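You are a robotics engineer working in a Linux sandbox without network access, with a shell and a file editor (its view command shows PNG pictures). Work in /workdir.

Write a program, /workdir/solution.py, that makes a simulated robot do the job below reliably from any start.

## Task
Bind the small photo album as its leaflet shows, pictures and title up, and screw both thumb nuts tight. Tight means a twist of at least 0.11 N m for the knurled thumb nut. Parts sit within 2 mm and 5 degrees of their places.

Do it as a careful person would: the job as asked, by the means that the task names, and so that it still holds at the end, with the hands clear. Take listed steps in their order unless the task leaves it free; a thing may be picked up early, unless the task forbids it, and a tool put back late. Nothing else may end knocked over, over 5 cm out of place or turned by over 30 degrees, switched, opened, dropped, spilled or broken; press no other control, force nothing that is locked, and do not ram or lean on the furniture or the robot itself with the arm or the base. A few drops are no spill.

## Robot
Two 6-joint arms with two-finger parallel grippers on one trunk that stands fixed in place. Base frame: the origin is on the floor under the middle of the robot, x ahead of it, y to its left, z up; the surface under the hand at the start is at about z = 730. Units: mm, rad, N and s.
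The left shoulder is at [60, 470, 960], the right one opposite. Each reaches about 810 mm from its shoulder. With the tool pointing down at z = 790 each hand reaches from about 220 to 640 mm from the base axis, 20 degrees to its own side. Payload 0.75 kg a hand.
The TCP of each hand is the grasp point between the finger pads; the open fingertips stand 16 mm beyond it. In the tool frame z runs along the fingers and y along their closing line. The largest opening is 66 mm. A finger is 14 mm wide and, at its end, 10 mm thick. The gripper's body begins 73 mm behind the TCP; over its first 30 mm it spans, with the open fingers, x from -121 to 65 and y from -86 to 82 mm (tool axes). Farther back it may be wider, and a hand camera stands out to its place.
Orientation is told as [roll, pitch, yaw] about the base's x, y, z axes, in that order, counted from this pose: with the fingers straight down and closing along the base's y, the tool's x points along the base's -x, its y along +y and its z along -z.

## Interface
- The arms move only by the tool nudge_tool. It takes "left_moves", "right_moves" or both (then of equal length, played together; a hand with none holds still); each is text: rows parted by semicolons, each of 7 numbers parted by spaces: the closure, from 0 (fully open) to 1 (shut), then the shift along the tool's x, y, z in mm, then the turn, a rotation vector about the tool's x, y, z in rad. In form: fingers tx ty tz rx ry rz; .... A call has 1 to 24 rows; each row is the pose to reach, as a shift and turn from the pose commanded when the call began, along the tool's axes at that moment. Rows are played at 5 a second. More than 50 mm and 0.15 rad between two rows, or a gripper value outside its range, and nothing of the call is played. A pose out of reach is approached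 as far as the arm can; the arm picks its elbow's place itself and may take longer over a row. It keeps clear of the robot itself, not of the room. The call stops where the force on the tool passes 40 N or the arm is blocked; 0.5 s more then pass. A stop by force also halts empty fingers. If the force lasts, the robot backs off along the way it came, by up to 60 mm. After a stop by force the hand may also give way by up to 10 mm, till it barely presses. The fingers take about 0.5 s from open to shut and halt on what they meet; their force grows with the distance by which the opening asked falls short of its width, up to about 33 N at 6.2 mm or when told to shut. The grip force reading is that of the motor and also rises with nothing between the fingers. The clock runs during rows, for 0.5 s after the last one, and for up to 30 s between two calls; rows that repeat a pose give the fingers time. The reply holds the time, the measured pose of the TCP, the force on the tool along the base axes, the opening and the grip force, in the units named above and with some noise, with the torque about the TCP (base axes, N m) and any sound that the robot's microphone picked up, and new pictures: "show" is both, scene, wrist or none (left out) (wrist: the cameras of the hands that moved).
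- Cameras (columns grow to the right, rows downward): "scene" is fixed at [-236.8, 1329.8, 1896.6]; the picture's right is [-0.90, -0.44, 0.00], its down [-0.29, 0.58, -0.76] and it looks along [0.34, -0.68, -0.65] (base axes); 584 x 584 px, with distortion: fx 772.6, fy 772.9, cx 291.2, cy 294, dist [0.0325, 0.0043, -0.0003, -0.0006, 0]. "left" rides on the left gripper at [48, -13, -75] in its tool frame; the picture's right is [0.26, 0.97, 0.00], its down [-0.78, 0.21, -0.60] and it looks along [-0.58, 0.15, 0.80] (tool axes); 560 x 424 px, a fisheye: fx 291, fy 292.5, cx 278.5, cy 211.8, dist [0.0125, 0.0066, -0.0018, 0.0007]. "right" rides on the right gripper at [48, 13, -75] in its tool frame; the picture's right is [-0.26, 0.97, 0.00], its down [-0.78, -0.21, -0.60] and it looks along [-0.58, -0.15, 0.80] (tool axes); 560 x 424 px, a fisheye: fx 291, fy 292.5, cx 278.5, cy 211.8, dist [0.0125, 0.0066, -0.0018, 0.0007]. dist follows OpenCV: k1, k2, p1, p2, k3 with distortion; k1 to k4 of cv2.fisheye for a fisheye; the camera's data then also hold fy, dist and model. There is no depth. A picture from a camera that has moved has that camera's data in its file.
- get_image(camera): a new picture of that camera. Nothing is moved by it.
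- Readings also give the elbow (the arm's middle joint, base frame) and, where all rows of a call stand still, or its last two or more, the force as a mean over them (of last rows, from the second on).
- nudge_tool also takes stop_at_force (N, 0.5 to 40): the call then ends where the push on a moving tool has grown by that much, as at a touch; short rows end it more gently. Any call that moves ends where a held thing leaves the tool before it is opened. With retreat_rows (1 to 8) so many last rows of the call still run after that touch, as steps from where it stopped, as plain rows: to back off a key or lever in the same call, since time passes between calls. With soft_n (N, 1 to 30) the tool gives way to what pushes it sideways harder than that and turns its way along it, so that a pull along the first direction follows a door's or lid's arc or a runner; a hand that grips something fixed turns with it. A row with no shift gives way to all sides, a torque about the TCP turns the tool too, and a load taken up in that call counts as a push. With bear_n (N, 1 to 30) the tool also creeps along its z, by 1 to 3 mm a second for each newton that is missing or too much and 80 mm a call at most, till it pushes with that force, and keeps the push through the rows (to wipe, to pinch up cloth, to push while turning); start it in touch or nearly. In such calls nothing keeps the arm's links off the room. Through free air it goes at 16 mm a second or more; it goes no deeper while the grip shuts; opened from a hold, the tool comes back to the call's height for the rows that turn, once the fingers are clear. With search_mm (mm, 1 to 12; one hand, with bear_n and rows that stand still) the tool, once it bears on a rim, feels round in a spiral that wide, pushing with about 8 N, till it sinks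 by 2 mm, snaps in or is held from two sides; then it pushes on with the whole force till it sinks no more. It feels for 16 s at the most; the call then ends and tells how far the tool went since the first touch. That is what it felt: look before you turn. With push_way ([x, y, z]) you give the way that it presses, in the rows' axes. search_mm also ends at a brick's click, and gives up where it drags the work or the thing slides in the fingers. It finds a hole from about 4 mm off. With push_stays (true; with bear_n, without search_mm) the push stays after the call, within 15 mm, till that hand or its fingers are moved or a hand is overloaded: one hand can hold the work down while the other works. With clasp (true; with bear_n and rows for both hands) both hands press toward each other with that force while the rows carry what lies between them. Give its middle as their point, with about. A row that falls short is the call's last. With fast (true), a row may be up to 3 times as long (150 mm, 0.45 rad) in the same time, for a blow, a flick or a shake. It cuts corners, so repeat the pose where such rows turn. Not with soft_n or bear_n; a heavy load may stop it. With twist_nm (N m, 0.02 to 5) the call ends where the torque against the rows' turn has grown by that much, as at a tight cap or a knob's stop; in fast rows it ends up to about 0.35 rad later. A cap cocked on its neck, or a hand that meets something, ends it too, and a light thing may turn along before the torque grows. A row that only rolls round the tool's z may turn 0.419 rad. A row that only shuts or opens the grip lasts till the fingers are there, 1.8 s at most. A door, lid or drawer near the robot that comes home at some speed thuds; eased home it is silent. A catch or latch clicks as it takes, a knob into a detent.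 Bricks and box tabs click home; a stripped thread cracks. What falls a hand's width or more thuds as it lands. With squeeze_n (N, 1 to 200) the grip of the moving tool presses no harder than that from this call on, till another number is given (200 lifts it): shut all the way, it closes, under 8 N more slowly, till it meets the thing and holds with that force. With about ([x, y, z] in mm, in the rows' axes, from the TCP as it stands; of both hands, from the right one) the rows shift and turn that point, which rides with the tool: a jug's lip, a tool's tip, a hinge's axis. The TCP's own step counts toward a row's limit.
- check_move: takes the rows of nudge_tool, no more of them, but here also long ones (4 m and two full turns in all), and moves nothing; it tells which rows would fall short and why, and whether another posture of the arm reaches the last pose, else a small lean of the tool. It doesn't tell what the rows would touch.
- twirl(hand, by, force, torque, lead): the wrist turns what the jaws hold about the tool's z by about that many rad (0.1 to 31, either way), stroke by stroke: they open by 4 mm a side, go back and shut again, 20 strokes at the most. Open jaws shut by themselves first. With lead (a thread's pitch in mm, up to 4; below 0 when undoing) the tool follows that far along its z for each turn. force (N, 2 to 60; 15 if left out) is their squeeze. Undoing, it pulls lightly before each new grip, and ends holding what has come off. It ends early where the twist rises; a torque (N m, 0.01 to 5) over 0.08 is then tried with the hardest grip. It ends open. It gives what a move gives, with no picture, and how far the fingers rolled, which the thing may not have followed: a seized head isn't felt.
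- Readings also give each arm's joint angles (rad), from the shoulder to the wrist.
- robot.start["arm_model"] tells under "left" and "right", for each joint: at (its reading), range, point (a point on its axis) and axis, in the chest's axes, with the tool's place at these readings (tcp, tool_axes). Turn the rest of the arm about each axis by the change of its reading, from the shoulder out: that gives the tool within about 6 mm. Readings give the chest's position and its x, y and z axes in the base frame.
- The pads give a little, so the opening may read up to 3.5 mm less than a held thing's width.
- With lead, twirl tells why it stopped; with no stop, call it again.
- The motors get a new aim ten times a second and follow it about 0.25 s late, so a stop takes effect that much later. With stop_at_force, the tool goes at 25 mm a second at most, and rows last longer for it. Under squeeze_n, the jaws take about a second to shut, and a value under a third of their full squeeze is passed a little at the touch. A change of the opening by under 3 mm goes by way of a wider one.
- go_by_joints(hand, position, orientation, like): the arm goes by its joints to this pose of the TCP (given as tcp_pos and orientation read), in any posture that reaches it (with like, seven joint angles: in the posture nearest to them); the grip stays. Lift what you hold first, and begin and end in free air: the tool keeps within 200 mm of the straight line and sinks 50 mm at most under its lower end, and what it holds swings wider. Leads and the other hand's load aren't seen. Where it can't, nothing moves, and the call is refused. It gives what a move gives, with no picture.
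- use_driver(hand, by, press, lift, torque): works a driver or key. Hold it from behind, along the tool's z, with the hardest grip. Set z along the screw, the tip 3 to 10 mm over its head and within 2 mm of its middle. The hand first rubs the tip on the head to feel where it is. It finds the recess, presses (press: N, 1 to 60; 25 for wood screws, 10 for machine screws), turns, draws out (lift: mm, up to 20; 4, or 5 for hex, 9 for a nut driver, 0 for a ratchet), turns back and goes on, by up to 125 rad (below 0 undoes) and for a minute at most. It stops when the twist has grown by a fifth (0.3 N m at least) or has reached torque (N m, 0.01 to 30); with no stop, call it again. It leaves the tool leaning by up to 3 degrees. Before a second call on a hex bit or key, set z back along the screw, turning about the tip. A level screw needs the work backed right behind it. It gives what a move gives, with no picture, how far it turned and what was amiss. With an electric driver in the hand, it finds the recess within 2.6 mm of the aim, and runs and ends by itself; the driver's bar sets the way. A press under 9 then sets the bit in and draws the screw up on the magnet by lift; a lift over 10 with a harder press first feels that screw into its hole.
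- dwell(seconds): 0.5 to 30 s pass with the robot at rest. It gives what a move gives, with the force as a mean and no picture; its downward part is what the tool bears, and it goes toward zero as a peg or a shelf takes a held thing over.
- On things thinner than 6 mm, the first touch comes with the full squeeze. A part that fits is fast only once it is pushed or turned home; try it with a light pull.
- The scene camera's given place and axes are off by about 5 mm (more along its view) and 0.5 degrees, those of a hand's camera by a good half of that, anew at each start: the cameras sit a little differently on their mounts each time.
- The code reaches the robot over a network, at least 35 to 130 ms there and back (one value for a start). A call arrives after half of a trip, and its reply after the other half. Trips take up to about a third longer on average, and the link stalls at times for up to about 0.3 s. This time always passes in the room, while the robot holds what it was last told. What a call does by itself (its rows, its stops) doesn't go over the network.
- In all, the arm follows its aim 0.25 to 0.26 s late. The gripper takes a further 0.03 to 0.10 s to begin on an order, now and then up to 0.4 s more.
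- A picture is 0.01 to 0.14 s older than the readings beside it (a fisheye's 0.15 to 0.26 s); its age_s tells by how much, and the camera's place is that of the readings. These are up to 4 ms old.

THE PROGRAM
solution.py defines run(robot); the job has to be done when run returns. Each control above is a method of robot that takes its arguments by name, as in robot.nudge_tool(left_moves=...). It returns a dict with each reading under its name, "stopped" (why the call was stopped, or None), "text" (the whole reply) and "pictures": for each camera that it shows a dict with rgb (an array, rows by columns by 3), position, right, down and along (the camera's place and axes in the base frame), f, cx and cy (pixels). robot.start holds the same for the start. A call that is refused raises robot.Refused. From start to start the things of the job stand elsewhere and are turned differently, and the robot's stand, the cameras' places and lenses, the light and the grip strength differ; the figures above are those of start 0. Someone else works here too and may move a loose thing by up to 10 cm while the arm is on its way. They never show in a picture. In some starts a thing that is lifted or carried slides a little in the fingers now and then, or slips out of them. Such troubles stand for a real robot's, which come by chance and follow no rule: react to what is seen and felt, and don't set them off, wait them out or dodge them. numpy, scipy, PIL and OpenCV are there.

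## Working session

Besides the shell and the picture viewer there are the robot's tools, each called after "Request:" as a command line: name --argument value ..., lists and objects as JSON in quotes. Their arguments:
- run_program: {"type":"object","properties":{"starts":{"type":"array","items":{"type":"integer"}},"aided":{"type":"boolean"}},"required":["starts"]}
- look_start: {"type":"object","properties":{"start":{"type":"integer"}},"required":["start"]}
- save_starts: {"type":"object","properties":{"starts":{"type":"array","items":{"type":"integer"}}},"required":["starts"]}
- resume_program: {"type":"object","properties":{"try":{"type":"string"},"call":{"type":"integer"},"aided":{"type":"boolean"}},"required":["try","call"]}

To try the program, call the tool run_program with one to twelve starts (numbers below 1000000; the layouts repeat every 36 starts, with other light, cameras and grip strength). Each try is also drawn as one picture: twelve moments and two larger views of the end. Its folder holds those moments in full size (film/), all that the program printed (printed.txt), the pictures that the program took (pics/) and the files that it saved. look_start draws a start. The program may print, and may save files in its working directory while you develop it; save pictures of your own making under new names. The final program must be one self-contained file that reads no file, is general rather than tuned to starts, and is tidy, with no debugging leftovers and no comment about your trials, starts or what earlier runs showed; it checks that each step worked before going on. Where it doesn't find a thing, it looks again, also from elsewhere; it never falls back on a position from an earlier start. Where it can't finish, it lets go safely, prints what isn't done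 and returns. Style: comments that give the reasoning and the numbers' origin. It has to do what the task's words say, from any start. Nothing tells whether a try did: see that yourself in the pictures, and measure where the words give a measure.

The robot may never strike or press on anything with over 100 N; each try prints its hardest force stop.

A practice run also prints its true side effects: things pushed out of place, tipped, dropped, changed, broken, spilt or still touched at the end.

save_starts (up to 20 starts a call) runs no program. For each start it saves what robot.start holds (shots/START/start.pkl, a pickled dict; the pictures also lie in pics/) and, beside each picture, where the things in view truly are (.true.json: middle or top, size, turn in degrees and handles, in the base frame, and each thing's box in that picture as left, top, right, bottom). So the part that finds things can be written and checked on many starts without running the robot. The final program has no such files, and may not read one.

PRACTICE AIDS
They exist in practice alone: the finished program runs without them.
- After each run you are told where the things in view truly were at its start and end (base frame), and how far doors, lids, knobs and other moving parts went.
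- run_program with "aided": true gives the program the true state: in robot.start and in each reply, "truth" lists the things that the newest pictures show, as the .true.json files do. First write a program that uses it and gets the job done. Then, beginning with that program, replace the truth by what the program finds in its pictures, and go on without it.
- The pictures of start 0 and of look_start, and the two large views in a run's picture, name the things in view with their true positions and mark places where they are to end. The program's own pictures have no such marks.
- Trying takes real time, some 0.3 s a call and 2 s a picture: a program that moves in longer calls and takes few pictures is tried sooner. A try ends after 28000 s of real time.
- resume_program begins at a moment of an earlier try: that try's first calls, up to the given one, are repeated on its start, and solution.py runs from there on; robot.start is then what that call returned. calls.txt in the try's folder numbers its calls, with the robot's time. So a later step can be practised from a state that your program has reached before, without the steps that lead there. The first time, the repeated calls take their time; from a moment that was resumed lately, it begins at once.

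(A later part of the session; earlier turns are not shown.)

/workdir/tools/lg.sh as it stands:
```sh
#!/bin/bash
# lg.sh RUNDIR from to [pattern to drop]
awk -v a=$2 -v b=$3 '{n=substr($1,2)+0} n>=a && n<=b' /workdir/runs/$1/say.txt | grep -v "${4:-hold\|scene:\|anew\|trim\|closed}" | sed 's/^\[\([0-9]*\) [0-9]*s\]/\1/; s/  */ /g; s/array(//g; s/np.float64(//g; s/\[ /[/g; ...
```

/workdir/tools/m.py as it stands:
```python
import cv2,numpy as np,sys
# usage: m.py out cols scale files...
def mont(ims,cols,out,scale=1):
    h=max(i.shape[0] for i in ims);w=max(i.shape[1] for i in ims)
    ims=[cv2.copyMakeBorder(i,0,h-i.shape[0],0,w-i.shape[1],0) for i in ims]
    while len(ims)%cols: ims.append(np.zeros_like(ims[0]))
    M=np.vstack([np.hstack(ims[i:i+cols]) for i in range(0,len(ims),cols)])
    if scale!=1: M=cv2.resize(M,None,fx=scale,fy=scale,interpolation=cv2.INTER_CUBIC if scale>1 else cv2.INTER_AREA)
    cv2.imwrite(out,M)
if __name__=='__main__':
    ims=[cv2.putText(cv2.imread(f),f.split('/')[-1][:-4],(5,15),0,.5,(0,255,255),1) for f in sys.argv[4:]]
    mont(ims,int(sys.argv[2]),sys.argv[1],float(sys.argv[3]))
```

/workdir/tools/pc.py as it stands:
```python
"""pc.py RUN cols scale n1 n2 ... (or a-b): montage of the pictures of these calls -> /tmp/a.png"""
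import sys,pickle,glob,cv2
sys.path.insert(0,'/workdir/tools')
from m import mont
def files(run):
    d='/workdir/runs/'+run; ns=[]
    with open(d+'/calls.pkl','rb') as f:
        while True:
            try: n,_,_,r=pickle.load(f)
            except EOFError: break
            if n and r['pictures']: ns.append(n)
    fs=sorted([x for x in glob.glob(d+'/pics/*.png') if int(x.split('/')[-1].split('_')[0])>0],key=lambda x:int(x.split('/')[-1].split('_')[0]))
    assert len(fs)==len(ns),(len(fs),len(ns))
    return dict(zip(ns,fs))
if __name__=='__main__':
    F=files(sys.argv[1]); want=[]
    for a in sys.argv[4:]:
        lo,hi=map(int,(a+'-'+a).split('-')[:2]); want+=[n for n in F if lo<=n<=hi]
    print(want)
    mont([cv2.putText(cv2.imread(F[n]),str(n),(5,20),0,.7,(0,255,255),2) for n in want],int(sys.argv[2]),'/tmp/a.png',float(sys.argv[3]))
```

Request:
run_program --starts '[2,7,10,16,23,24,28,35]'

```text
start 2: the program ran to its end; ended at 881 s after 398 calls; force stops 2, the hardest at 40 N; side effects: al orange on the floor; picture: runs/023_start2/film.png
truly, at the start (base frame, mm): blue album page middle [464.0, 76.0, 748.0], turned -5.0 degrees; album spacer middle [328.0, 396.0, 734.0], turned -7.0 degrees; orange album page middle [426.0, -235.0, 745.0], turned 177.0 degrees; album spacer middle [239.0, 366.0, 745.0], turned -79.0 degrees; yellow album page middle [404.0, 295.0, 742.0], turned -160.0 degrees; album spacer middle [303.0, 302.0, 747.0], turned -92.0 degrees; green album page middle [420.0, -136.0, 754.0], turned -7.0 degrees; album spacer middle [281.0, 253.0, 747.0], turned 86.0 degrees; album front cover middle [457.0, -13.0, 748.0], turned -5.0 degrees; knurled thumb nut middle [356.0, -131.0, 747.0], turned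 -54.0 degrees; knurled thumb nut middle [225.0, -114.0, 737.0], turned 172.0 degrees; spacer rest middle [281.0, 303.0, 738.0], turned -2.0 degrees; album back cover middle [285.0, 0.0, 762.0], turned -90.0 degrees; page rest middle [457.0, -13.0, 738.0], turned -95.0 degrees; pink mailer right inner wall middle [319.0, 418.0, 731.0], turned to 0.0 degrees (shut 90.0, open 0.0); pink mailer right wall top middle [319.0, 448.0, 731.0], turned to -0.0 degrees (shut 90.0, open 0.0)
truly, at the end (base frame, mm): blue album page middle [284.0, 0.0, 750.0], turned -90.0 degrees; album spacer middle [306.0, 1.0, 751.0], turned 90.0 degrees; orange album page middle [395.0, -291.0, 2.0], turned -71.0 degrees; album spacer middle [239.0, 366.0, 745.0], turned -79.0 degrees; yellow album page middle [404.0, 295.0, 742.0], turned -160.0 degrees; album spacer middle [303.0, 302.0, 747.0], turned -92.0 degrees; green album page middle [420.0, -136.0, 754.0], turned -7.0 degrees; album spacer middle [281.0, 253.0, 747.0], turned 86.0 degrees; album front cover middle [457.0, -13.0, 748.0], turned -5.0 degrees; knurled thumb nut middle [356.0, -131.0, 747.0], turned -54.0 degrees; knurled thumb nut middle [225.0, -114.0, 737.0], turned 172.0 degrees; pink mailer right outer wall middle [319.0, 476.0, 732.0], turned to 0.0 degrees (shut 90.0, open 0.0); pink mailer right wall top middle [319.0, 445.0, 732.0], turned to -0.1 degrees (shut 90.0, open 0.0); pink mailer right back ear middle [394.0, 486.0, 732.0], turned to 0.0 degrees (shut 90.0, open 0.0); pink mailer right inner wall middle [319.0, 415.0, 732.0], turned to 0.1 degrees (shut 90.0, open 0.0); pink mailer right front ear middle [244.0, 486.0, 732.0], turned to -0.0 degrees (shut 90.0, open 0.0)
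truly, parts that move: pink mailer right inner wall turns from 90 (shut) to 0 (open) degrees: 0 at the start, 0 to 0.1 on the way, 0.1 at the end; pink mailer right wall top turns from 90 (shut) to 0 (open) degrees: -0 at the start, -0.1 to -0 on the way, -0.1 at the end; pink mailer right outer wall turns from 90 (shut) to 0 (open) degrees: -0 at the start, -0 to -0 on the way, 0 at the end; pink mailer right front ear turns from 90 (shut) to 0 (open) degrees: -0 at the start, -0 to -0 on the way, -0 at the end; pink mailer right back ear turns from 90 (shut) to 0 (open) degrees: 0 at the start, 0 to 0 on the way, 0 at the end; pink mailer right lid wing turns from 90 (shut) to 0 (open) degrees: 0 at the start, 0 to 0 on the way, 0 at the end; pink mailer back wall turns from 90 (shut) to 0 (open) degrees: 0.1 at the start, 0.1 to 0.1 on the way, 0.1 at the end
2 {} setbacks 2 calls 398 cpu 153

start 7: the program ran to its end; ended at 1309 s after 655 calls; force stops 1, the hardest at 40 N; side effects: none; picture: runs/023_start7/film.png
truly, at the start (base frame, mm): blue album page middle [290.0, 292.0, 748.0], turned 74.0 degrees; album spacer middle [233.0, 368.0, 747.0], turned -86.0 degrees; orange album page middle [470.0, -68.0, 748.0], turned 0.0 degrees; album spacer middle [200.0, 303.0, 731.0], turned -88.0 degrees; yellow album page middle [415.0, 371.0, 747.0], turned 101.0 degrees; album spacer middle [384.0, 467.0, 731.0], turned -171.0 degrees; green album page middle [470.0, 21.0, 748.0], turned 0.0 degrees; album spacer middle [364.0, 360.0, 754.0], turned -94.0 degrees; album front cover middle [533.0, 159.0, 743.0], turned -87.0 degrees; knurled thumb nut middle [382.0, 154.0, 737.0], turned -94.0 degrees; knurled thumb nut middle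 [333.0, -96.0, 737.0], turned 109.0 degrees; spacer rest middle [298.0, 355.0, 738.0], turned 0.0 degrees; album back cover middle [285.0, 100.0, 762.0], turned -90.0 degrees; pink mailer right inner wall middle [320.0, 518.0, 731.0], turned to -0.0 degrees (shut 90.0, open 0.0); pink mailer right wall top middle [320.0, 548.0, 731.0], turned to -0.0 degrees (shut 90.0, open 0.0); pink mailer right outer wall middle [320.0, 579.0, 731.0], turned to -0.0 degrees (shut 90.0, open 0.0)
truly, at the end (base frame, mm): blue album page middle [285.0, 101.0, 750.0], turned -89.0 degrees; orange album page middle [285.0, 101.0, 755.0], turned -90.0 degrees; album spacer middle [200.0, 303.0, 731.0], turned -88.0 degrees; yellow album page middle [285.0, 101.0, 760.0], turned -90.0 degrees; green album page middle [285.0, 101.0, 765.0], turned -90.0 degrees; album front cover middle [533.0, 159.0, 743.0], turned -87.0 degrees; knurled thumb nut middle [382.0, 154.0, 737.0], turned -94.0 degrees; knurled thumb nut middle [333.0, -96.0, 737.0], turned 109.0 degrees; pink mailer right inner wall middle [320.0, 518.0, 731.0], turned to -0.0 degrees (shut 90.0, open 0.0); pink mailer right wall top middle [320.0, 548.0, 731.0], turned to -0.0 degrees (shut 90.0, open 0.0); pink mailer right outer wall middle [320.0, 579.0, 731.0], turned to -0.0 degrees (shut 90.0, open 0.0); pink mailer right back ear middle [395.0, 589.0, 731.0], turned to 0.0 degrees (shut 90.0, open 0.0); spacer rest middle [295.0, 352.0, 738.0], turned 0.0 degrees; pink mailer right lid wing middle [471.0, 598.0, 731.0], turned to 0.0 degrees (shut 90.0, open 0.0); pink mailer middle [320.0, 695.0, 731.0], turned -90.0 degrees; pink mailer back wall middle [396.0, 695.0, 731.0], turned to -0.0 degrees (shut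 90.0, open 0.0)
truly, parts that move: pink mailer right inner wall turns from 90 (shut) to 0 (open) degrees: -0 at the start, -0 to -0 on the way, -0 at the end; pink mailer right wall top turns from 90 (shut) to 0 (open) degrees: -0 at the start, -0 to -0 on the way, -0 at the end; pink mailer right outer wall turns from 90 (shut) to 0 (open) degrees: -0 at the start, -0 to -0 on the way, -0 at the end; pink mailer right back ear turns from 90 (shut) to 0 (open) degrees: 0 at the start, 0 to 0 on the way, 0 at the end; pink mailer right lid wing turns from 90 (shut) to 0 (open) degrees: 0 at the start, 0 to 0 on the way, 0 at the end; pink mailer right front ear turns from 90 (shut) to 0 (open) degrees: -0 at the start, -0 to -0 on the way, -0 at the end; pink mailer back wall turns from 90 (shut) to 0 (open) degrees: -0 at the start, -0 to -0 on the way, -0 at the end
7 {} setbacks 9 calls 648 cpu 138

start 10: the program ran to its end; ended at 1538 s after 817 calls; force stops 0; side effects: none; picture: runs/023_start10/film.png
truly, at the start (base frame, mm): blue album page middle [443.0, 388.0, 741.0], turned -89.0 degrees; album spacer middle [280.0, 284.0, 747.0], turned -80.0 degrees; orange album page middle [458.0, 73.0, 746.0], turned 108.0 degrees; album spacer middle [324.0, 291.0, 747.0], turned -81.0 degrees; yellow album page middle [298.0, 247.0, 751.0], turned -106.0 degrees; album spacer middle [367.0, 298.0, 747.0], turned -81.0 degrees; green album page middle [511.0, -185.0, 744.0], turned 82.0 degrees; album spacer middle [476.0, 97.0, 747.0], turned 53.0 degrees; album front cover middle [569.0, 240.0, 744.0], turned -93.0 degrees; knurled thumb nut middle [406.0, -25.0, 737.0], turned -41.0 degrees; knurled thumb nut middle [269.0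, -46.0, 737.0], turned -147.0 degrees; spacer rest middle [346.0, 295.0, 738.0], turned 9.0 degrees; album back cover middle [335.0, 0.0, 762.0], turned -90.0 degrees; pink mailer right inner wall middle [369.0, 418.0, 731.0], turned to -0.0 degrees (shut 90.0, open 0.0); pink mailer right wall top middle [369.0, 448.0, 731.0], turned to -0.0 degrees (shut 90.0, open 0.0); pink mailer right outer wall middle [369.0, 479.0, 731.0], turned to -0.0 degrees (shut 90.0, open 0.0)
truly, at the end (base frame, mm): blue album page middle [335.0, 0.0, 750.0], turned -90.0 degrees; album spacer middle [357.0, 0.0, 766.0], turned 90.0 degrees; orange album page middle [336.0, 0.0, 755.0], turned -90.0 degrees; album spacer middle [357.0, 0.0, 761.0], turned 90.0 degrees; yellow album page middle [335.0, 0.0, 760.0], turned -90.0 degrees; album spacer middle [357.0, 0.0, 751.0], turned 90.0 degrees; green album page middle [336.0, 0.0, 765.0], turned -90.0 degrees; album spacer middle [357.0, 0.0, 756.0], turned 90.0 degrees; album front cover middle [336.0, 1.0, 770.0], turned -90.0 degrees; knurled thumb nut middle [357.0, 60.0, 778.0], turned -27.0 degrees; knurled thumb nut middle [357.0, -60.0, 778.0], turned 80.0 degrees; pink mailer right front ear middle [294.0, 489.0, 731.0], turned to -0.0 degrees (shut 90.0, open 0.0); pink mailer right outer wall middle [369.0, 479.0, 731.0], turned to -0.0 degrees (shut 90.0, open 0.0); pink mailer right wall top middle [369.0, 448.0, 731.0], turned to -0.0 degrees (shut 90.0, open 0.0); pink mailer right inner wall middle [369.0, 418.0, 731.0], turned to -0.0 degrees (shut 90.0, open 0.0); pink mailer front wall middle [293.0, 595.0, 731.0], turned to 0.0 degrees (shut 90.0, open 0.0)
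truly, parts that move: pink mailer right inner wall turns from 90 (shut) to 0 (open) degrees: -0 at the start, -0 to -0 on the way, -0 at the end; pink mailer right wall top turns from 90 (shut) to 0 (open) degrees: -0 at the start, -0 to -0 on the way, -0 at the end; pink mailer right outer wall turns from 90 (shut) to 0 (open) degrees: -0 at the start, -0 to -0 on the way, -0 at the end; pink mailer right front ear turns from 90 (shut) to 0 (open) degrees: -0 at the start, -0 to -0 on the way, -0 at the end; pink mailer right back ear turns from 90 (shut) to 0 (open) degrees: -0 at the start, -0 to -0 on the way, -0 at the end; pink mailer right lid wing turns from 90 (shut) to 0 (open) degrees: 0 at the start, 0 to 0 on the way, 0 at the end; pink mailer front wall turns from 90 (shut) to 0 (open) degrees: 0 at the start, 0 to 0 on the way, 0 at the end
9 {60.0: np.True_, -60.0: np.True_} setbacks 0 calls 817 cpu 113

start 16: the program ran to its end; ended at 3967 s after 2023 calls; force stops 0; side effects: none; picture: runs/023_start16/film.png
truly, at the start (base frame, mm): blue album page middle [580.0, 187.0, 748.0], turned -3.0 degrees; album spacer middle [329.0, 382.0, 747.0], turned -100.0 degrees; orange album page middle [516.0, -119.0, 746.0], turned -178.0 degrees; album spacer middle [316.0, 153.0, 731.0], turned 83.0 degrees; yellow album page middle [393.0, 361.0, 751.0], turned -70.0 degrees; album spacer middle [416.0, 368.0, 747.0], turned -100.0 degrees; green album page middle [569.0, 9.0, 748.0], turned -3.0 degrees; album spacer middle [492.0, 419.0, 744.0], turned 42.0 degrees; album front cover middle [575.0, 98.0, 748.0], turned -3.0 degrees; knurled thumb nut middle [462.0, 76.0, 737.0], turned 82.0 degrees; knurled thumb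 nut middle [442.0, -30.0, 737.0], turned 141.0 degrees; spacer rest middle [394.0, 371.0, 738.0], turned -10.0 degrees; pink mailer right inner wall middle [420.0, 518.0, 731.0], turned to -0.0 degrees (shut 90.0, open 0.0); pink mailer right wall top middle [420.0, 548.0, 731.0], turned to -0.0 degrees (shut 90.0, open 0.0); album back cover middle [385.0, 100.0, 762.0], turned -90.0 degrees; pink mailer right outer wall middle [420.0, 579.0, 731.0], turned to -0.0 degrees (shut 90.0, open 0.0)
truly, at the end (base frame, mm): blue album page middle [385.0, 100.0, 750.0], turned -90.0 degrees; orange album page middle [384.0, 101.0, 755.0], turned -90.0 degrees; album spacer middle [406.0, 100.0, 751.0], turned -91.0 degrees; yellow album page middle [384.0, 101.0, 760.0], turned -90.0 degrees; green album page middle [385.0, 101.0, 765.0], turned -91.0 degrees; album front cover middle [386.0, 101.0, 770.0], turned -90.0 degrees; knurled thumb nut middle [406.0, 40.0, 778.0], turned -28.0 degrees; knurled thumb nut middle [407.0, 160.0, 778.0], turned -49.0 degrees; pink mailer right front ear middle [344.0, 589.0, 731.0], turned to -0.0 degrees (shut 90.0, open 0.0); pink mailer right inner wall middle [420.0, 518.0, 731.0], turned to -0.0 degrees (shut 90.0, open 0.0); pink mailer right wall top middle [420.0, 548.0, 731.0], turned to -0.0 degrees (shut 90.0, open 0.0); pink mailer right outer wall middle [420.0, 579.0, 731.0], turned to -0.0 degrees (shut 90.0, open 0.0); spacer rest middle [395.0, 371.0, 738.0], turned -10.0 degrees; pink mailer right back ear middle [495.0, 589.0, 731.0], turned to 0.0 degrees (shut 90.0, open 0.0); pink mailer front wall middle [343.0, 695.0, 731.0], turned to 0.0 degrees (shut 90.0, open 0.0); pink mailer middle [420.0, 695.0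, 731.0], turned -90.0 degrees
truly, parts that move: pink mailer right inner wall turns from 90 (shut) to 0 (open) degrees: -0 at the start, -0 to -0 on the way, -0 at the end; pink mailer right wall top turns from 90 (shut) to 0 (open) degrees: -0 at the start, -0 to -0 on the way, -0 at the end; pink mailer right outer wall turns from 90 (shut) to 0 (open) degrees: -0 at the start, -0 to -0 on the way, -0 at the end; pink mailer right front ear turns from 90 (shut) to 0 (open) degrees: -0 at the start, -0 to -0 on the way, -0 at the end; pink mailer right back ear turns from 90 (shut) to 0 (open) degrees: 0 at the start, 0 to 0 on the way, 0 at the end; pink mailer front wall turns from 90 (shut) to 0 (open) degrees: 0 at the start, 0 to 0 on the way, 0 at the end
9 {60.0: np.True_, -60.0: False} setbacks 9 calls 2023 cpu 138

start 23: the program ran to its end; ended at 939 s after 464 calls; force stops 0; side effects: none; picture: runs/023_start23/film.png
truly, at the start (base frame, mm): blue album page middle [559.0, 70.0, 748.0], turned 4.0 degrees; album spacer middle [344.0, 201.0, 747.0], turned -110.0 degrees; orange album page middle [458.0, -269.0, 744.0], turned -18.0 degrees; album spacer middle [385.0, 186.0, 747.0], turned -109.0 degrees; yellow album page middle [454.0, 235.0, 748.0], turned -82.0 degrees; album spacer middle [427.0, 172.0, 754.0], turned -110.0 degrees; green album page middle [625.0, -225.0, 747.0], turned 96.0 degrees; album spacer middle [595.0, 185.0, 740.0], turned 61.0 degrees; album front cover middle [578.0, -89.0, 748.0], turned -2.0 degrees; knurled thumb nut middle [461.0, -140.0, 737.0], turned 23.0 degrees; knurled thumb nut middle [398.0, -259.0, 747.0], turned -69.0 degrees; album back cover middle [385.0, -100.0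, 762.0], turned -90.0 degrees; spacer rest middle [406.0, 179.0, 738.0], turned -20.0 degrees; page rest middle [578.0, -89.0, 738.0], turned -92.0 degrees; pink mailer right inner wall middle [419.0, 318.0, 731.0], turned to 0.0 degrees (shut 90.0, open 0.0); pink mailer right wall top middle [420.0, 348.0, 731.0], turned to 0.0 degrees (shut 90.0, open 0.0)
truly, at the end (base frame, mm): blue album page middle [384.0, -99.0, 750.0], turned -90.0 degrees; album spacer middle [406.0, -100.0, 751.0], turned 90.0 degrees; orange album page middle [385.0, -99.0, 755.0], turned -90.0 degrees; album spacer middle [406.0, -99.0, 756.0], turned 90.0 degrees; yellow album page middle [384.0, -99.0, 760.0], turned -90.0 degrees; album spacer middle [406.0, -99.0, 761.0], turned 90.0 degrees; green album page middle [625.0, -225.0, 747.0], turned 96.0 degrees; album spacer middle [595.0, 185.0, 740.0], turned 61.0 degrees; album front cover middle [578.0, -89.0, 748.0], turned -2.0 degrees; knurled thumb nut middle [461.0, -140.0, 737.0], turned 23.0 degrees; knurled thumb nut middle [470.0, -186.0, 737.0], turned 6.0 degrees; pink mailer front wall middle [343.0, 495.0, 732.0], turned to 0.0 degrees (shut 90.0, open 0.0); pink mailer middle [419.0, 495.0, 732.0], turned -90.0 degrees; pink mailer left front ear middle [344.0, 601.0, 732.0], turned to -0.0 degrees (shut 90.0, open 0.0); pink mailer right front ear middle [344.0, 389.0, 732.0], turned to -0.0 degrees (shut 90.0, open 0.0); pink mailer left outer wall middle [419.0, 611.0, 731.0], turned to 0.0 degrees (shut 90.0, open 0.0)
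truly, parts that move: pink mailer right inner wall turns from 90 (shut) to 0 (open) degrees: 0 at the start, 0 to 0 on the way, 0 at the end; pink mailer right wall top turns from 90 (shut) to 0 (open) degrees: 0 at the start, 0 to 0 on the way, 0 at the end; pink mailer right front ear turns from 90 (shut) to 0 (open) degrees: -0 at the start, -0 to -0 on the way, -0 at the end; pink mailer right outer wall turns from 90 (shut) to 0 (open) degrees: -0 at the start, -0 to -0 on the way, -0 at the end; pink mailer front wall turns from 90 (shut) to 0 (open) degrees: 0 at the start, 0 to 0 on the way, 0 at the end; pink mailer right back ear turns from 90 (shut) to 0 (open) degrees: 0 at the start, 0 to 0 on the way, 0 at the end; pink mailer right lid wing turns from 90 (shut) to 0 (open) degrees: 0 at the start, 0 to 0 on the way, 0 at the end; pink mailer back wall turns from 90 (shut) to 0 (open) degrees: -0 at the start, -0 to -0 on the way, 0 at the end
6 {} setbacks 1 calls 464 cpu 125

start 24: the program ran to its end; ended at 5574 s after 3356 calls; force stops 0; side effects: none; picture: runs/023_start24/film.png
truly, at the start (base frame, mm): blue album page middle [529.0, 238.0, 744.0], turned 90.0 degrees; album spacer middle [278.0, 476.0, 743.0], turned -93.0 degrees; orange album page middle [397.0, -82.0, 741.0], turned 3.0 degrees; album spacer middle [311.0, 395.0, 747.0], turned -96.0 degrees; yellow album page middle [420.0, 431.0, 750.0], turned 159.0 degrees; album spacer middle [521.0, 297.0, 748.0], turned -20.0 degrees; green album page middle [525.0, 18.0, 748.0], turned -2.0 degrees; album spacer middle [398.0, 386.0, 747.0], turned -96.0 degrees; album front cover middle [527.0, 107.0, 748.0], turned -2.0 degrees; knurled thumb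 nut middle [631.0, -107.0, 737.0], turned -145.0 degrees; knurled thumb nut middle [299.0, -127.0, 738.0], turned -31.0 degrees; album back cover middle [335.0, 100.0, 762.0], turned -90.0 degrees; spacer rest middle [332.0, 392.0, 738.0], turned -6.0 degrees; page rest middle [527.0, 107.0, 738.0], turned -92.0 degrees; pink mailer right inner wall middle [370.0, 518.0, 731.0], turned to -0.0 degrees (shut 90.0, open 0.0); pink mailer right wall top middle [370.0, 548.0, 731.0], turned to -0.0 degrees (shut 90.0, open 0.0)
truly, at the end (base frame, mm): blue album page middle [340.0, 320.0, 746.0], turned -77.0 degrees; album spacer middle [278.0, 476.0, 743.0], turned -93.0 degrees; orange album page middle [397.0, -82.0, 741.0], turned 3.0 degrees; album spacer middle [306.0, 393.0, 754.0], turned -89.0 degrees; yellow album page middle [421.0, 431.0, 750.0], turned 160.0 degrees; album spacer middle [361.0, 265.0, 737.0], turned 172.0 degrees; green album page middle [524.0, 18.0, 748.0], turned -1.0 degrees; album spacer middle [399.0, 386.0, 747.0], turned -96.0 degrees; album front cover middle [525.0, 105.0, 748.0], turned 1.0 degrees; knurled thumb nut middle [299.0, -127.0, 738.0], turned -31.0 degrees; pink mailer right inner wall middle [370.0, 518.0, 731.0], turned to -0.0 degrees (shut 90.0, open 0.0); pink mailer right wall top middle [370.0, 548.0, 731.0], turned to -0.0 degrees (shut 90.0, open 0.0); pink mailer right outer wall middle [370.0, 579.0, 731.0], turned to -0.0 degrees (shut 90.0, open 0.0); pink mailer right front ear middle [294.0, 589.0, 731.0], turned to -0.0 degrees (shut 90.0, open 0.0); spacer rest middle [333.0, 392.0, 738.0], turned -6.0 degrees; pink mailer right back ear middle [445.0, 589.0, 731.0], turned to 0.0 degrees (shut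 90.0, open 0.0)
truly, parts that move: pink mailer right inner wall turns from 90 (shut) to 0 (open) degrees: -0 at the start, -0 to -0 on the way, -0 at the end; pink mailer right wall top turns from 90 (shut) to 0 (open) degrees: -0 at the start, -0 to -0 on the way, -0 at the end; pink mailer right front ear turns from 90 (shut) to 0 (open) degrees: -0 at the start, -0 to -0 on the way, -0 at the end; pink mailer right outer wall turns from 90 (shut) to 0 (open) degrees: -0 at the start, -0 to -0 on the way, -0 at the end; pink mailer right back ear turns from 90 (shut) to 0 (open) degrees: 0 at the start, 0 to 0 on the way, 0 at the end; pink mailer right lid wing turns from 90 (shut) to 0 (open) degrees: 0 at the start, 0 to 0 on the way, 0 at the end; pink mailer tuck flap turns from 90 (shut) to 0 (open) degrees: -0 at the start, -0 to -0 on the way, -0 at the end
0 {} setbacks 1 calls 3356 cpu 380

start 28: the program ran to its end; ended at 3992 s after 2113 calls; force stops 0; side effects: al green on the floor; picture: runs/023_start28/film.png
truly, at the start (base frame, mm): blue album page middle [491.0, 194.0, 748.0], turned -4.0 degrees; album spacer middle [301.0, 306.0, 745.0], turned 102.0 degrees; orange album page middle [474.0, -73.0, 748.0], turned -4.0 degrees; album spacer middle [442.0, 470.0, 736.0], turned 106.0 degrees; yellow album page middle [400.0, 432.0, 751.0], turned 143.0 degrees; album spacer middle [544.0, 355.0, 741.0], turned -112.0 degrees; green album page middle [480.0, 16.0, 748.0], turned -4.0 degrees; album spacer middle [398.0, 386.0, 751.0], turned -81.0 degrees; album front cover middle [486.0, 105.0, 748.0], turned -4.0 degrees; knurled thumb nut middle [363.0, 203.0, 737.0], turned -146.0 degrees; knurled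 thumb nut middle [211.0, 18.0, 737.0], turned -101.0 degrees; album back cover middle [285.0, 100.0, 762.0], turned -90.0 degrees; spacer rest middle [332.0, 376.0, 738.0], turned 9.0 degrees; page rest middle [486.0, 105.0, 738.0], turned -94.0 degrees; pink mailer right inner wall middle [320.0, 518.0, 731.0], turned to -0.0 degrees (shut 90.0, open 0.0)
truly, at the end (base frame, mm): blue album page middle [286.0, 99.0, 750.0], turned -90.0 degrees; album spacer middle [307.0, 99.0, 751.0], turned 90.0 degrees; orange album page middle [286.0, 99.0, 755.0], turned -90.0 degrees; album spacer middle [481.0, 194.0, 756.0], turned 24.0 degrees; yellow album page middle [441.0, 232.0, 746.0], turned 59.0 degrees; album spacer middle [422.0, 245.0, 743.0], turned -121.0 degrees; green album page middle [-64.0, 346.0, 2.0], turned 111.0 degrees; album spacer middle [307.0, 99.0, 756.0], turned -90.0 degrees; album front cover middle [487.0, 98.0, 748.0], turned -7.0 degrees; knurled thumb nut middle [367.0, 205.0, 737.0], turned -145.0 degrees; pink mailer right inner wall middle [320.0, 518.0, 731.0], turned to -0.0 degrees (shut 90.0, open 0.0); pink mailer right wall top middle [320.0, 548.0, 731.0], turned to -0.0 degrees (shut 90.0, open 0.0); pink mailer right outer wall middle [320.0, 579.0, 731.0], turned to -0.0 degrees (shut 90.0, open 0.0); pink mailer right back ear middle [395.0, 589.0, 731.0], turned to 0.0 degrees (shut 90.0, open 0.0); pink mailer right front ear middle [244.0, 589.0, 731.0], turned to -0.0 degrees (shut 90.0, open 0.0); spacer rest middle [333.0, 376.0, 738.0], turned 9.0 degrees
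truly, parts that move: pink mailer right inner wall turns from 90 (shut) to 0 (open) degrees: -0 at the start, -0 to -0 on the way, -0 at the end; pink mailer right wall top turns from 90 (shut) to 0 (open) degrees: -0 at the start, -0 to -0 on the way, -0 at the end; pink mailer right outer wall turns from 90 (shut) to 0 (open) degrees: -0 at the start, -0 to -0 on the way, -0 at the end; pink mailer right back ear turns from 90 (shut) to 0 (open) degrees: 0 at the start, 0 to 0 on the way, 0 at the end; pink mailer right front ear turns from 90 (shut) to 0 (open) degrees: -0 at the start, -0 to -0 on the way, -0 at the end; pink mailer right lid wing turns from 90 (shut) to 0 (open) degrees: 0 at the start, 0 to 0 on the way, 0 at the end
7 {} setbacks 7 calls 2113 cpu 382

start 35: the program ran to its end; ended at 2237 s after 1151 calls; force stops 1, the hardest at 40 N; side effects: none; picture: runs/023_start35/film.png
truly, at the start (base frame, mm): blue album page middle [299.0, 127.0, 748.0], turned -123.0 degrees; album spacer middle [247.0, -63.0, 731.0], turned 84.0 degrees; orange album page middle [500.0, -351.0, 748.0], turned -177.0 degrees; album spacer middle [404.0, -54.0, 746.0], turned 86.0 degrees; yellow album page middle [466.0, 167.0, 743.0], turned 143.0 degrees; album spacer middle [514.0, 31.0, 747.0], turned 3.0 degrees; green album page middle [515.0, -237.0, 748.0], turned -2.0 degrees; album spacer middle [411.0, 105.0, 750.0], turned -87.0 degrees; album front cover middle [563.0, -105.0, 748.0], turned 125.0 degrees; knurled thumb nut middle [310.0, -309.0, 737.0], turned 2.0 degrees; knurled thumb nut middle [303.0, -358.0, 737.0], turned -125.0 degrees; spacer rest middle [344.0, 102.0, 738.0], turned 2.0 degrees; album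 back cover middle [335.0, -150.0, 762.0], turned -90.0 degrees; pink mailer right inner wall middle [370.0, 268.0, 731.0], turned to -0.0 degrees (shut 90.0, open 0.0); pink mailer right wall top middle [370.0, 298.0, 731.0], turned to -0.0 degrees (shut 90.0, open 0.0); page rest middle [518.0, -148.0, 738.0], turned -92.0 degrees
truly, at the end (base frame, mm): blue album page middle [335.0, -150.0, 750.0], turned -90.0 degrees; album spacer middle [356.0, -149.0, 766.0], turned 90.0 degrees; orange album page middle [334.0, -150.0, 755.0], turned -90.0 degrees; album spacer middle [357.0, -149.0, 756.0], turned 90.0 degrees; yellow album page middle [334.0, -149.0, 760.0], turned -90.0 degrees; album spacer middle [357.0, -149.0, 751.0], turned -90.0 degrees; green album page middle [335.0, -149.0, 765.0], turned -90.0 degrees; album spacer middle [357.0, -149.0, 761.0], turned 90.0 degrees; album front cover middle [336.0, -149.0, 770.0], turned -90.0 degrees; knurled thumb nut middle [356.0, -210.0, 778.0], turned -118.0 degrees; knurled thumb nut middle [357.0, -90.0, 778.0], turned 127.0 degrees; pink mailer middle [368.0, 448.0, 731.0], turned -91.0 degrees; pink mailer left front ear middle [295.0, 555.0, 732.0], turned to 0.0 degrees (shut 90.0, open 0.0); pink mailer front wall middle [292.0, 449.0, 732.0], turned to -0.0 degrees (shut 90.0, open 0.0); pink mailer left outer wall middle [370.0, 564.0, 732.0], turned to 0.0 degrees (shut 90.0, open 0.0); pink mailer left wall top middle [370.0, 595.0, 732.0], turned to -0.0 degrees (shut 90.0, open 0.0)
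truly, parts that move: pink mailer right inner wall turns from 90 (shut) to 0 (open) degrees: -0 at the start, -0 to -0 on the way, 0 at the end; pink mailer right wall top turns from 90 (shut) to 0 (open) degrees: -0 at the start, -0 to -0 on the way, 0 at the end; pink mailer right front ear turns from 90 (shut) to 0 (open) degrees: -0 at the start, -0 to -0 on the way, -0 at the end; pink mailer right outer wall turns from 90 (shut) to 0 (open) degrees: -0 at the start, -0 to -0 on the way, -0 at the end; pink mailer front wall turns from 90 (shut) to 0 (open) degrees: 0 at the start, 0 to 0 on the way, -0 at the end; pink mailer right back ear turns from 90 (shut) to 0 (open) degrees: 0 at the start, 0 to 0 on the way, 0 at the end; pink mailer right lid wing turns from 90 (shut) to 0 (open) degrees: 0 at the start, 0 to 0 on the way, 0 at the end; pink mailer lid turns from 90 (shut) to 0 (open) degrees: -0 at the start, -0 to -0 on the way, -0 at the end
9 {60.0: np.True_, -60.0: np.True_} setbacks 4 calls 1151 cpu 149
```

```bash
cd /workdir
W=230 tools/lg.sh 023_start2 54 400 'trim\|over\|  in\|DONE\|PLACED' | cut -c1-330
```

```text
63 calibrated 85 misfit [1.79 3.79 18.72] [283.1 -0. 744.3 -0. -0. -89.5]
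75 calibrated 96 misfit [2.05 4.08 15.15] [283. 0.3 743.9 0. 0. -89.6]
75 scene: blu [462, 78, 745, 0, 0, -5] n528; spa [324, 397, 731, 2, 0, 173] n319; spa [278, 254, 745, -14, -10, 86] n296; spa [235, 366, 742, -9, 9, 102] n275; spa [299, 304, 744, 3, 1, 88] n267; ora [426, -234, 741, -23, 1, 177] 
77 PLAN Grasp blue page left cost 0.1 at [462.3 77.7 745.1 -0.4 -0.1 -4.7] n528 off 15 tilt 5 ask -0 lift 0.0 direct
83 anew Grasp blue page left cost 0.1 at [462.2 77.4 745.3 0.6 0.1 -4.7] n291 off 15 tilt 5 ask -0 lift 0.0 direct
91 down [-0.2 -0.5 -0.2 -0.1 -0.5 0.4]
92 closed 57.3 [-0.1 -0.3 0.3 -0.2 -0.6 0.6]
94 hold [0.2 0.2 0.5 -0.3 -0.2 0.5] n123 0.78 57.3
98 hold [-0.4 -0.1 -1.6 0.5 3.4 -0.3] n127 0.80 57.3
101 hold [0.1 0. -0.1 -0. 0. -0.] n125 0.79 57.3
108 hold [0.1 0. -0.2 -0.1 -0. -0.] n121 0.76 57.3
116 PLAN Grasp spacer left cost 2.2 at [324.2 397.1 730.6 1.5 -0.2 173.2] n319 off -5 tilt -10 ask 1 lift 1.9 direct
123 anew Grasp spacer left cost 2.1 at [324.9 397.3 731.7 0.9 0.4 173.] n169 off -5 tilt -10 ask 1 lift 0.7 direct
127 down [0.8 0.8 -1.4 -0.1 -0. 0.1]
128 closed 13.9 [0.4 2.3 -1.7 -0.1 -0.3 -0.2]
130 hold [-1.5 -0.1 -0.3 -0. -0.2 0.5] n58 0.85 13.9
134 hold [-0.1 -0. -0.1 -0. 0.2 -0.2] n56 0.86 13.9
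137 hold [-0.1 -0. -0. -0. -0. -0.] n55 0.80 13.9
145 hold [-0. -0. -0.4 -0. 0.3 -0.2] n48 0.72 13.9
156 PLAN Pull orange page right cost 8.0 at [425.6 -233.6 740.6 -23.1 0.9 177.] n474 off -45 tilt 32 ask -1 [1.57 29.96 0.]
162 unseen
165 anew Pull orange page right cost 8.0 at [425.6 -233.6 740.6 -23.1 0.9 177.] n474 off -45 tilt 32 ask -1 [1.57 29.96 0.]
169 hook [1.7 0.4 1.8 0.1 0.2 -0.1]
171 ! nudge_tool stopped in row 1 (right hand): the force on the tool passed its limit at 40 N 
171 SETBACK the right hand was stopped in row 1 (right hand): the force on the tool passed its limit at 40 N 
181 scene: ora [426, -233, 742, -25, 0, 177] n357; spa [280, 254, 744, -13, -10, 86] n296; spa [301, 303, 744, 1, 1, 88] n154; spa [235, 366, 742, -9, 9, 102] n275; yel [402, 297, 739, 0, -6, -160] n522; gre [420, -135, 751, 1, -1
181 PLAN Pull orange page right cost 8.4 at [425.9 -233.2 741.9 -24.7 0.5 176.7] n357 off -77 tilt 32 ask 9 [15.47 31.39 0.]
188 unseen
191 anew Pull orange page right cost 8.4 at [425.9 -233.2 741.9 -24.7 0.5 176.7] n357 off -77 tilt 32 ask 9 [15.47 31.39 0.]
195 hook [1.1 -0.5 1.1 0.1 0.1 -0.]
196 ! nudge_tool stopped in row 8 (right hand): the force on the tool passed its limit at 40 N 
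196 SETBACK the right hand was stopped in row 8 (right hand): the force on the tool passed its limit at 40 N 
206 scene: ora [426, -233, 741, -24, 1, 177] n313; spa [280, 254, 744, -13, -10, 86] n296; spa [301, 303, 744, 1, 1, 88] n154; spa [235, 366, 742, -9, 9, 102] n275; yel [402, 297, 739, 0, -6, -160] n522; gre [420, -134, 750, 1, -1
206 PLAN Grasp orange page right cost 9.6 at [426.3 -232.6 741.4 -24.2 0.8 176.8] n313 off -15 tilt -9 ask -3 lift 7.4 direct
212 anew Pull orange page right cost 11.6 at [426. -231.9 740.1 -23.9 1.1 176.4] n267 off -77 tilt 32 ask -8 [-35.66 -71.61 -0.]
212 PLAN Pull orange page right cost 11.6 at [426. -231.9 740.1 -23.9 1.1 176.4] n267 off -77 tilt 32 ask -8 [-35.66 -71.61 -0.]
219 unseen
222 anew Pull orange page right cost 11.6 at [426. -231.9 740.1 -23.9 1.1 176.4] n267 off -77 tilt 32 ask -8 [-35.66 -71.61 -0.]
226 hook [0.3 -0.2 1.2 0.2 0. 0.3]
237 PLAN Grasp orange page right cost 9.4 at [421.8 -243.7 737.4 -23.2 -3.5 167.3] n413 off 75 tilt -19 ask -3 lift 6.8 direct
243 anew Pull orange page right cost 10.2 at [422.2 -243.2 737.1 -23.5 -3. 167.] n298 off -78 tilt 32 ask 11 [14.66 20.25 0.]
243 PLAN Pull orange page right cost 10.2 at [422.2 -243.2 737.1 -23.5 -3. 167.] n298 off -78 tilt 32 ask 11 [14.66 20.25 0.]
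251 unseen
254 anew Pull orange page right cost 10.2 at [422.2 -243.2 737.1 -23.5 -3. 167.] n298 off -78 tilt 32 ask 11 [14.66 20.25 0.]
258 hook [1.7 0.2 -1.8 0. 0.1 -0.2]
261 ! nudge_tool None ['heard: thud, thud']
270 search for orange page
312 scene: spa [236, 367, 741, -4, 9, 101] n365; spa [300, 303, 744, 2, 0, 89] n334; spa [279, 255, 745, -12, -10, 86] n310; yel [401, 296, 738, 0, -7, -160] n465; gre [421, -135, 751, 0, -14, -6] n562; fro [456, -12, 745, 0, 0, -
312 search for orange page
355 scene: spa [235, 366, 741, -1, 9, 101] n336; spa [278, 254, 744, -12, -10, 86] n310; spa [300, 303, 744, 2, 0, 88] n310; yel [401, 298, 739, -1, -6, -160] n475; gre [420, -135, 750, 1, -14, -6] n510; fro [455, -11, 745, -2, 0,
355 search for orange page
397 scene: spa [300, 303, 744, 1, 0, 88] n353; spa [279, 254, 744, -9, -10, 86] n349; spa [236, 367, 742, 1, 9, 101] n343; yel [401, 297, 738, 0, -7, -160] n435; gre [421, -131, 751, 13, -13, -9] n569; fro [456, -12, 744, 0, 0, -5
```

```bash
cd /workdir && python tools/pc.py 023_start2 4 0.6 157-182 207-213 238-270; grep -c . runs/023_start2/say.txt; grep "^\[75 " runs/023_start2/say.txt | tail -1
```

```text
[160, 162, 164, 177, 179, 181, 210, 212, 241, 243, 249, 251, 253, 266, 268, 270]
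65
[75 54s]   scene: blu [462, 78, 745, 0, 0, -5] n528; spa [324, 397, 731, 2, 0, 173] n319; spa [278, 254, 745, -14, -10, 86] n296; spa [235, 366, 742, -9, 9, 102] n275; spa [299, 304, 744, 3, 1, 88] n267; ora [426, -234, 741, -23, 1, 177] n474; yel [401, 296, 738, -1, -6, -160] n522; gre [420, -135, 750, 0, -14, -6] n541; fro [456, -11, 745, -1, 0, -5] n599; thu [223, -115, 729, -5, 2, 0] n98; thu [357, -138, 733, -22, -11, 1] n85 | rests [[458, -10, 86], [278, 304, 0]]
```

View /tmp/a.png

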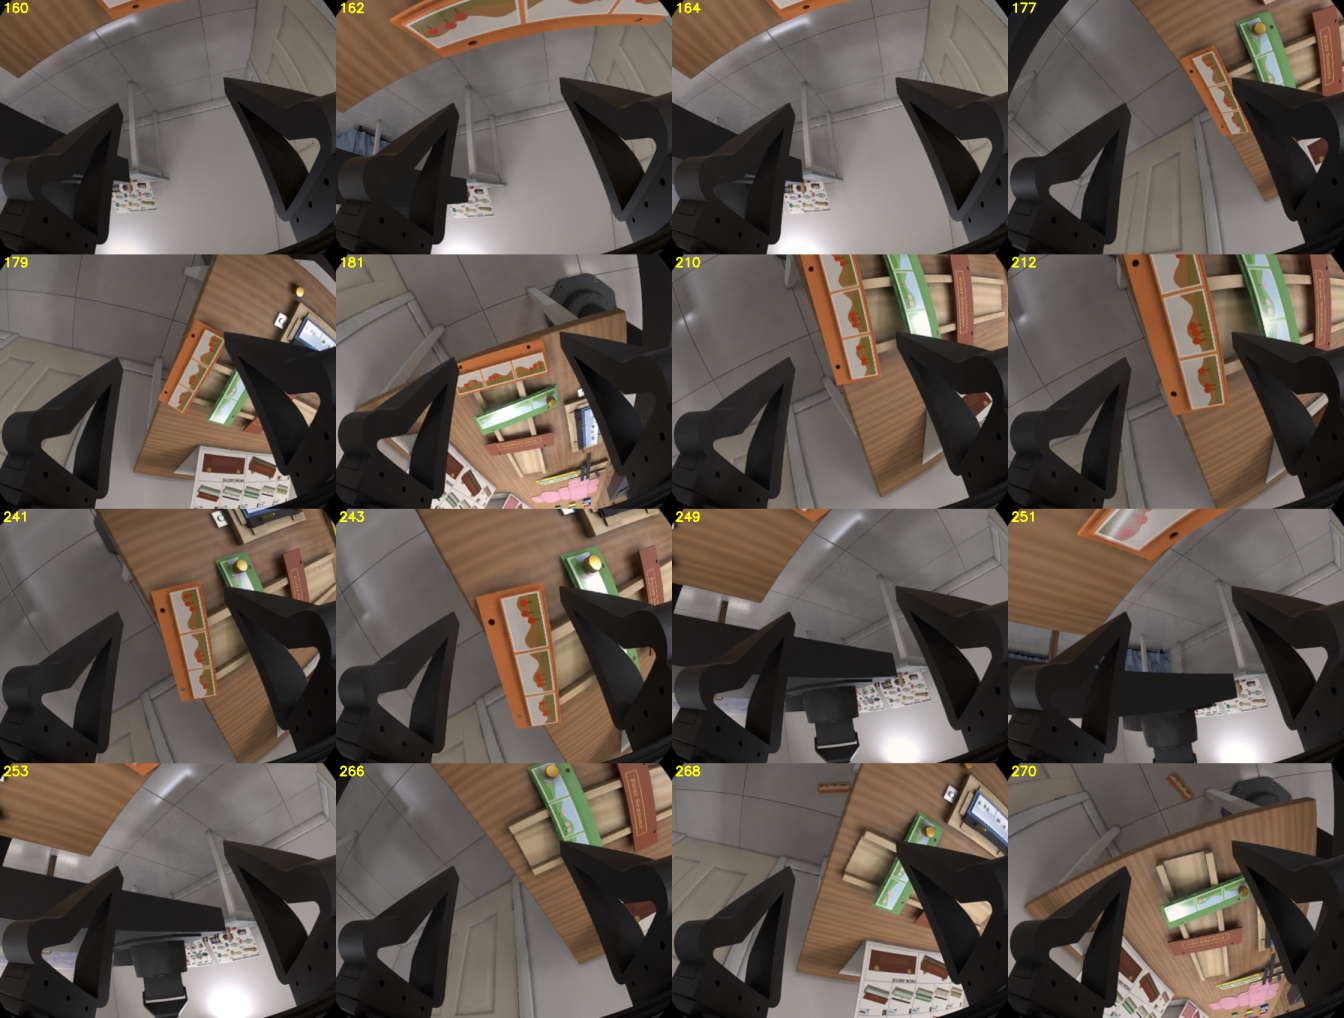

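```bash
cd /workdir && W=200 tools/lg.sh 023_start7 54 700 'trim\|over\|  in\|DONE\|hold\|scene\|closed\|down \[\|anew' | tail -48; echo; W=400 tools/lg.sh 023_start23 290 700 'trim\|over\|  in\|DONE\|hold\|closed\|down \['
```

```text
120 PLAN Pull spacer left cost 6.1 at [238. 364.3 746. -2.3 0.1 93.] n212 off 73 tilt 32 ask 1 [75.22 -27.25 0.]
131 hook [1.9 1.9 0.3 -0.1 0.1 0.3]
143 PLAN Grasp spacer left cost 2.6 at [390.3 462.9 729. 2. -0.6 8.6] n177 off 45 tilt -14 ask -2 lift 4.0 direct
154 ! nudge_tool stopped in row 1 (left hand): the force on the tool passed its limit at 40 N 
154 SETBACK the left hand was stopped in row 1 (left hand): the force on the tool passed its limit at 40 N 
164 PLAN Grasp spacer left cost 2.4 at [389.6 464.3 730.6 1.6 -0.7 8.3] n281 off 55 tilt 9 ask 2 lift 1.1 direct
203 PLACED spacer ([0.4, 0.4, -1. , -0.3, -0.3, -0.1]), 190, 0.84))
206 PLAN Grasp orange page right cost 1.1 at [474.5 -80.8 741.1 17. -0.4 0.] n79 off 25 tilt 5 ask 3 lift 2.9 direct
213 PLAN Grasp orange page right cost 4.0 at [468.6 -71.7 745.2 1.4 -0. -0.7] n245 off 15 tilt 10 ask -0 lift 0.0 
240 PLAN Grasp orange page right cost 1.0 at [373.5 -52.5 746. 0. -0. 0.] n256 off 15 tilt -15 ask 0 lift 0.0 direct
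276 PLACED orange page ([-0.3, 0.6, -1.1, 1.3, 0. , -0.6]), 328, 0.83))
278 PLAN Grasp spacer left cost 7.2 at [212.1 357.7 739.4 -1.2 8.9 126.] n129 off -55 tilt -21 ask -1 lift 0.0 
299 SETBACK the left hand can't reach [532. 293. 777.]
311 PLAN Grasp spacer left cost 0.7 at [314.5 351.5 761. 0. -0. -75.] n127 off 25 tilt 15 ask 0 lift 0.0 direct
348 PLACED spacer ([1.7, -0.6, 1.6, 0.6, -1.2, -0.1]), 130, 0.69))
348 press down ([1.79, 1.81]), [0.32, 2.83]))
355 PLAN Grasp yellow page left cost 0.1 at [418.6 366.4 745.5 12. 5.6 100.6] n150 off 25 tilt -11 ask 0 lift 0.0 direct
398 PLACED yellow page ([0.6, 0.9, -0.2, 1. , 0. , 0.4]), 325, 0.83))
398 PLAN Grasp spacer left cost 4.1 at [364.6 352.9 752.6 -14.2 8. 85.2] n169 off 25 tilt 22 ask 14 lift 0.0 
442 PLACED spacer ([0.2, 1.5, -2.4, 1.1, -1. , -0.]), 130, 0.68))
442 PLAN Grasp green page left cost 1.6 at [470.1 16.7 746.4 0.2 0. -0.4] n96 off 55 tilt -0 ask -0 lift 0.0 direct
484 PLACED green page ([0.6, 0.4, 0.1, 0.7, -0.1, -0.1]), 314, 0.81))
484 PLAN Pull spacer left cost 5.9 at [202. 300.5 730.3 -12.9 0.2 90.9] n117 off 45 tilt 32 ask -0 [79.99 1.28 0.]
494 hook [-32.5 0.1 -59.7 -0.5 0.7 0.1]
504 PLAN Pull spacer left cost 7.5 at [203.7 299.7 729.4 4. 0.2 91.] n230 off -62 tilt 40 ask 1 [73.12 32.45 0.]
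511 unseen
518 hook [-43.4 5.1 -65.4 -1.3 1.1 0.7]
520 SETBACK row 2 steps farther than a row can; nothing moved
529 PLAN Pull spacer left cost 9.3 at [203.2 299.8 729. 4.7 0.4 91.] n237 off -45 tilt 32 ask -0 [79.99 1.39 0.]
536 unseen
543 hook [-43.9 -0.5 -76.8 -0.1 -0.1 0.1]
545 SETBACK row 2 steps farther than a row can; nothing moved
554 PLAN Pull spacer left cost 10.5 at [203.1 300. 728.5 6.3 0. 91.] n203 off -47 tilt 40 ask 2 [63.99 28.38 0.]
561 unseen
569 hook [-61.5 1.5 -81.8 -0.1 0.3 0.7]
569 SETBACK row 1 steps farther than a row can; nothing moved
579 PLAN Pull spacer left cost 6.7 at [204.5 304.1 743.7 -6.6 -3.2 90.6] n110 off -47 tilt 40 ask 5 [74.03 -30.33 0.]
586 unseen
593 hook [-50.3 -1. -65.8 -0.3 -0.1 0.]
595 SETBACK row 2 steps farther than a row can; nothing moved
605 PLAN Pull spacer left cost 12.6 at [203.6 299.9 730. 4.2 0.6 91.] n240 off -62 tilt 40 ask 1 [73.13 32.44 0.]
612 unseen
620 hook [-60.7 0.7 -81.5 -0.7 0.2 0.7]
620 SETBACK row 1 steps farther than a row can; nothing moved
630 PLAN Pull spacer left cost 7.3 at [204.4 302.6 741.5 -3.8 -3.4 90.6] n109 off 75 tilt 32 ask 3 [79.99 0.9 0.]
637 unseen
644 hook [-38.8 -0.7 -73.7 -0.5 0.1 1.1]
646 SETBACK row 2 steps farther than a row can; nothing moved

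296 PLACED yellow page ([-0.5, 0.7, -0. , 0.7, -0.1, 0.1]), 271, 0.78))
296 PLAN Grasp spacer left cost 4.0 at [403.7 112.3 762.1 11.5 4.3 72.5] n66 off 15 tilt -1 ask 11 lift 0.0 
302 anew Grasp spacer left cost 2.6 at [422.4 174.9 746.9 -0.9 -0.1 67.9] n102 off 35 tilt 20 ask 1 lift 1.7 direct
302 PLAN Grasp spacer left cost 1.8 at [422.4 174.9 746.9 -0.9 -0.1 67.9] n102 off 35 tilt 20 ask 1 lift 1.7 direct
310 anew Grasp spacer left cost 2.0 at [422.1 175.2 745.9 0.7 -0.1 67.7] n170 off 35 tilt 20 ask -1 lift 2.7 direct
338 PLACED spacer ([-0.6, -0.5, -0. , 0.1, -0.2, 0.]), 143, 0.69))
338 search for green page
379 scene: gre [622, -222, 744, 31, -4, 97] n235; spa [591, 189, 743, 21, 5, 61] n292; fro [577, -86, 747, -2, 0, -1] n454; thu [460, -138, 729, 5, 2, 0] n96; thu [470, -183, 729, -2, 2, -74] n96 | rests [[581, -88, 88], [403, 180, 162]]
379 search for green page
422 scene: gre [622, -223, 744, 32, -4, 96] n146; spa [593, 188, 739, 25, 5, 61] n321; fro [578, -87, 746, 0, 0, -2] n356; thu [461, -138, 730, 4, 2, 0] n110; thu [470, -184, 730, -2, 1, -74] n76 | rests [[581, -88, 88], [403, 182, 160]]
422 search for green page
463 scene: gre [622, -222, 744, 32, -4, 96] n234; spa [593, 188, 740, 25, 5, 61] n311; fro [578, -86, 746, -1, 0, -1] n442; thu [470, -184, 730, -2, 0, -74] n118; thu [461, -138, 730, 4, 1, 0] n101 | rests [[581, -88, 88], [404, 180, 159]]
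```

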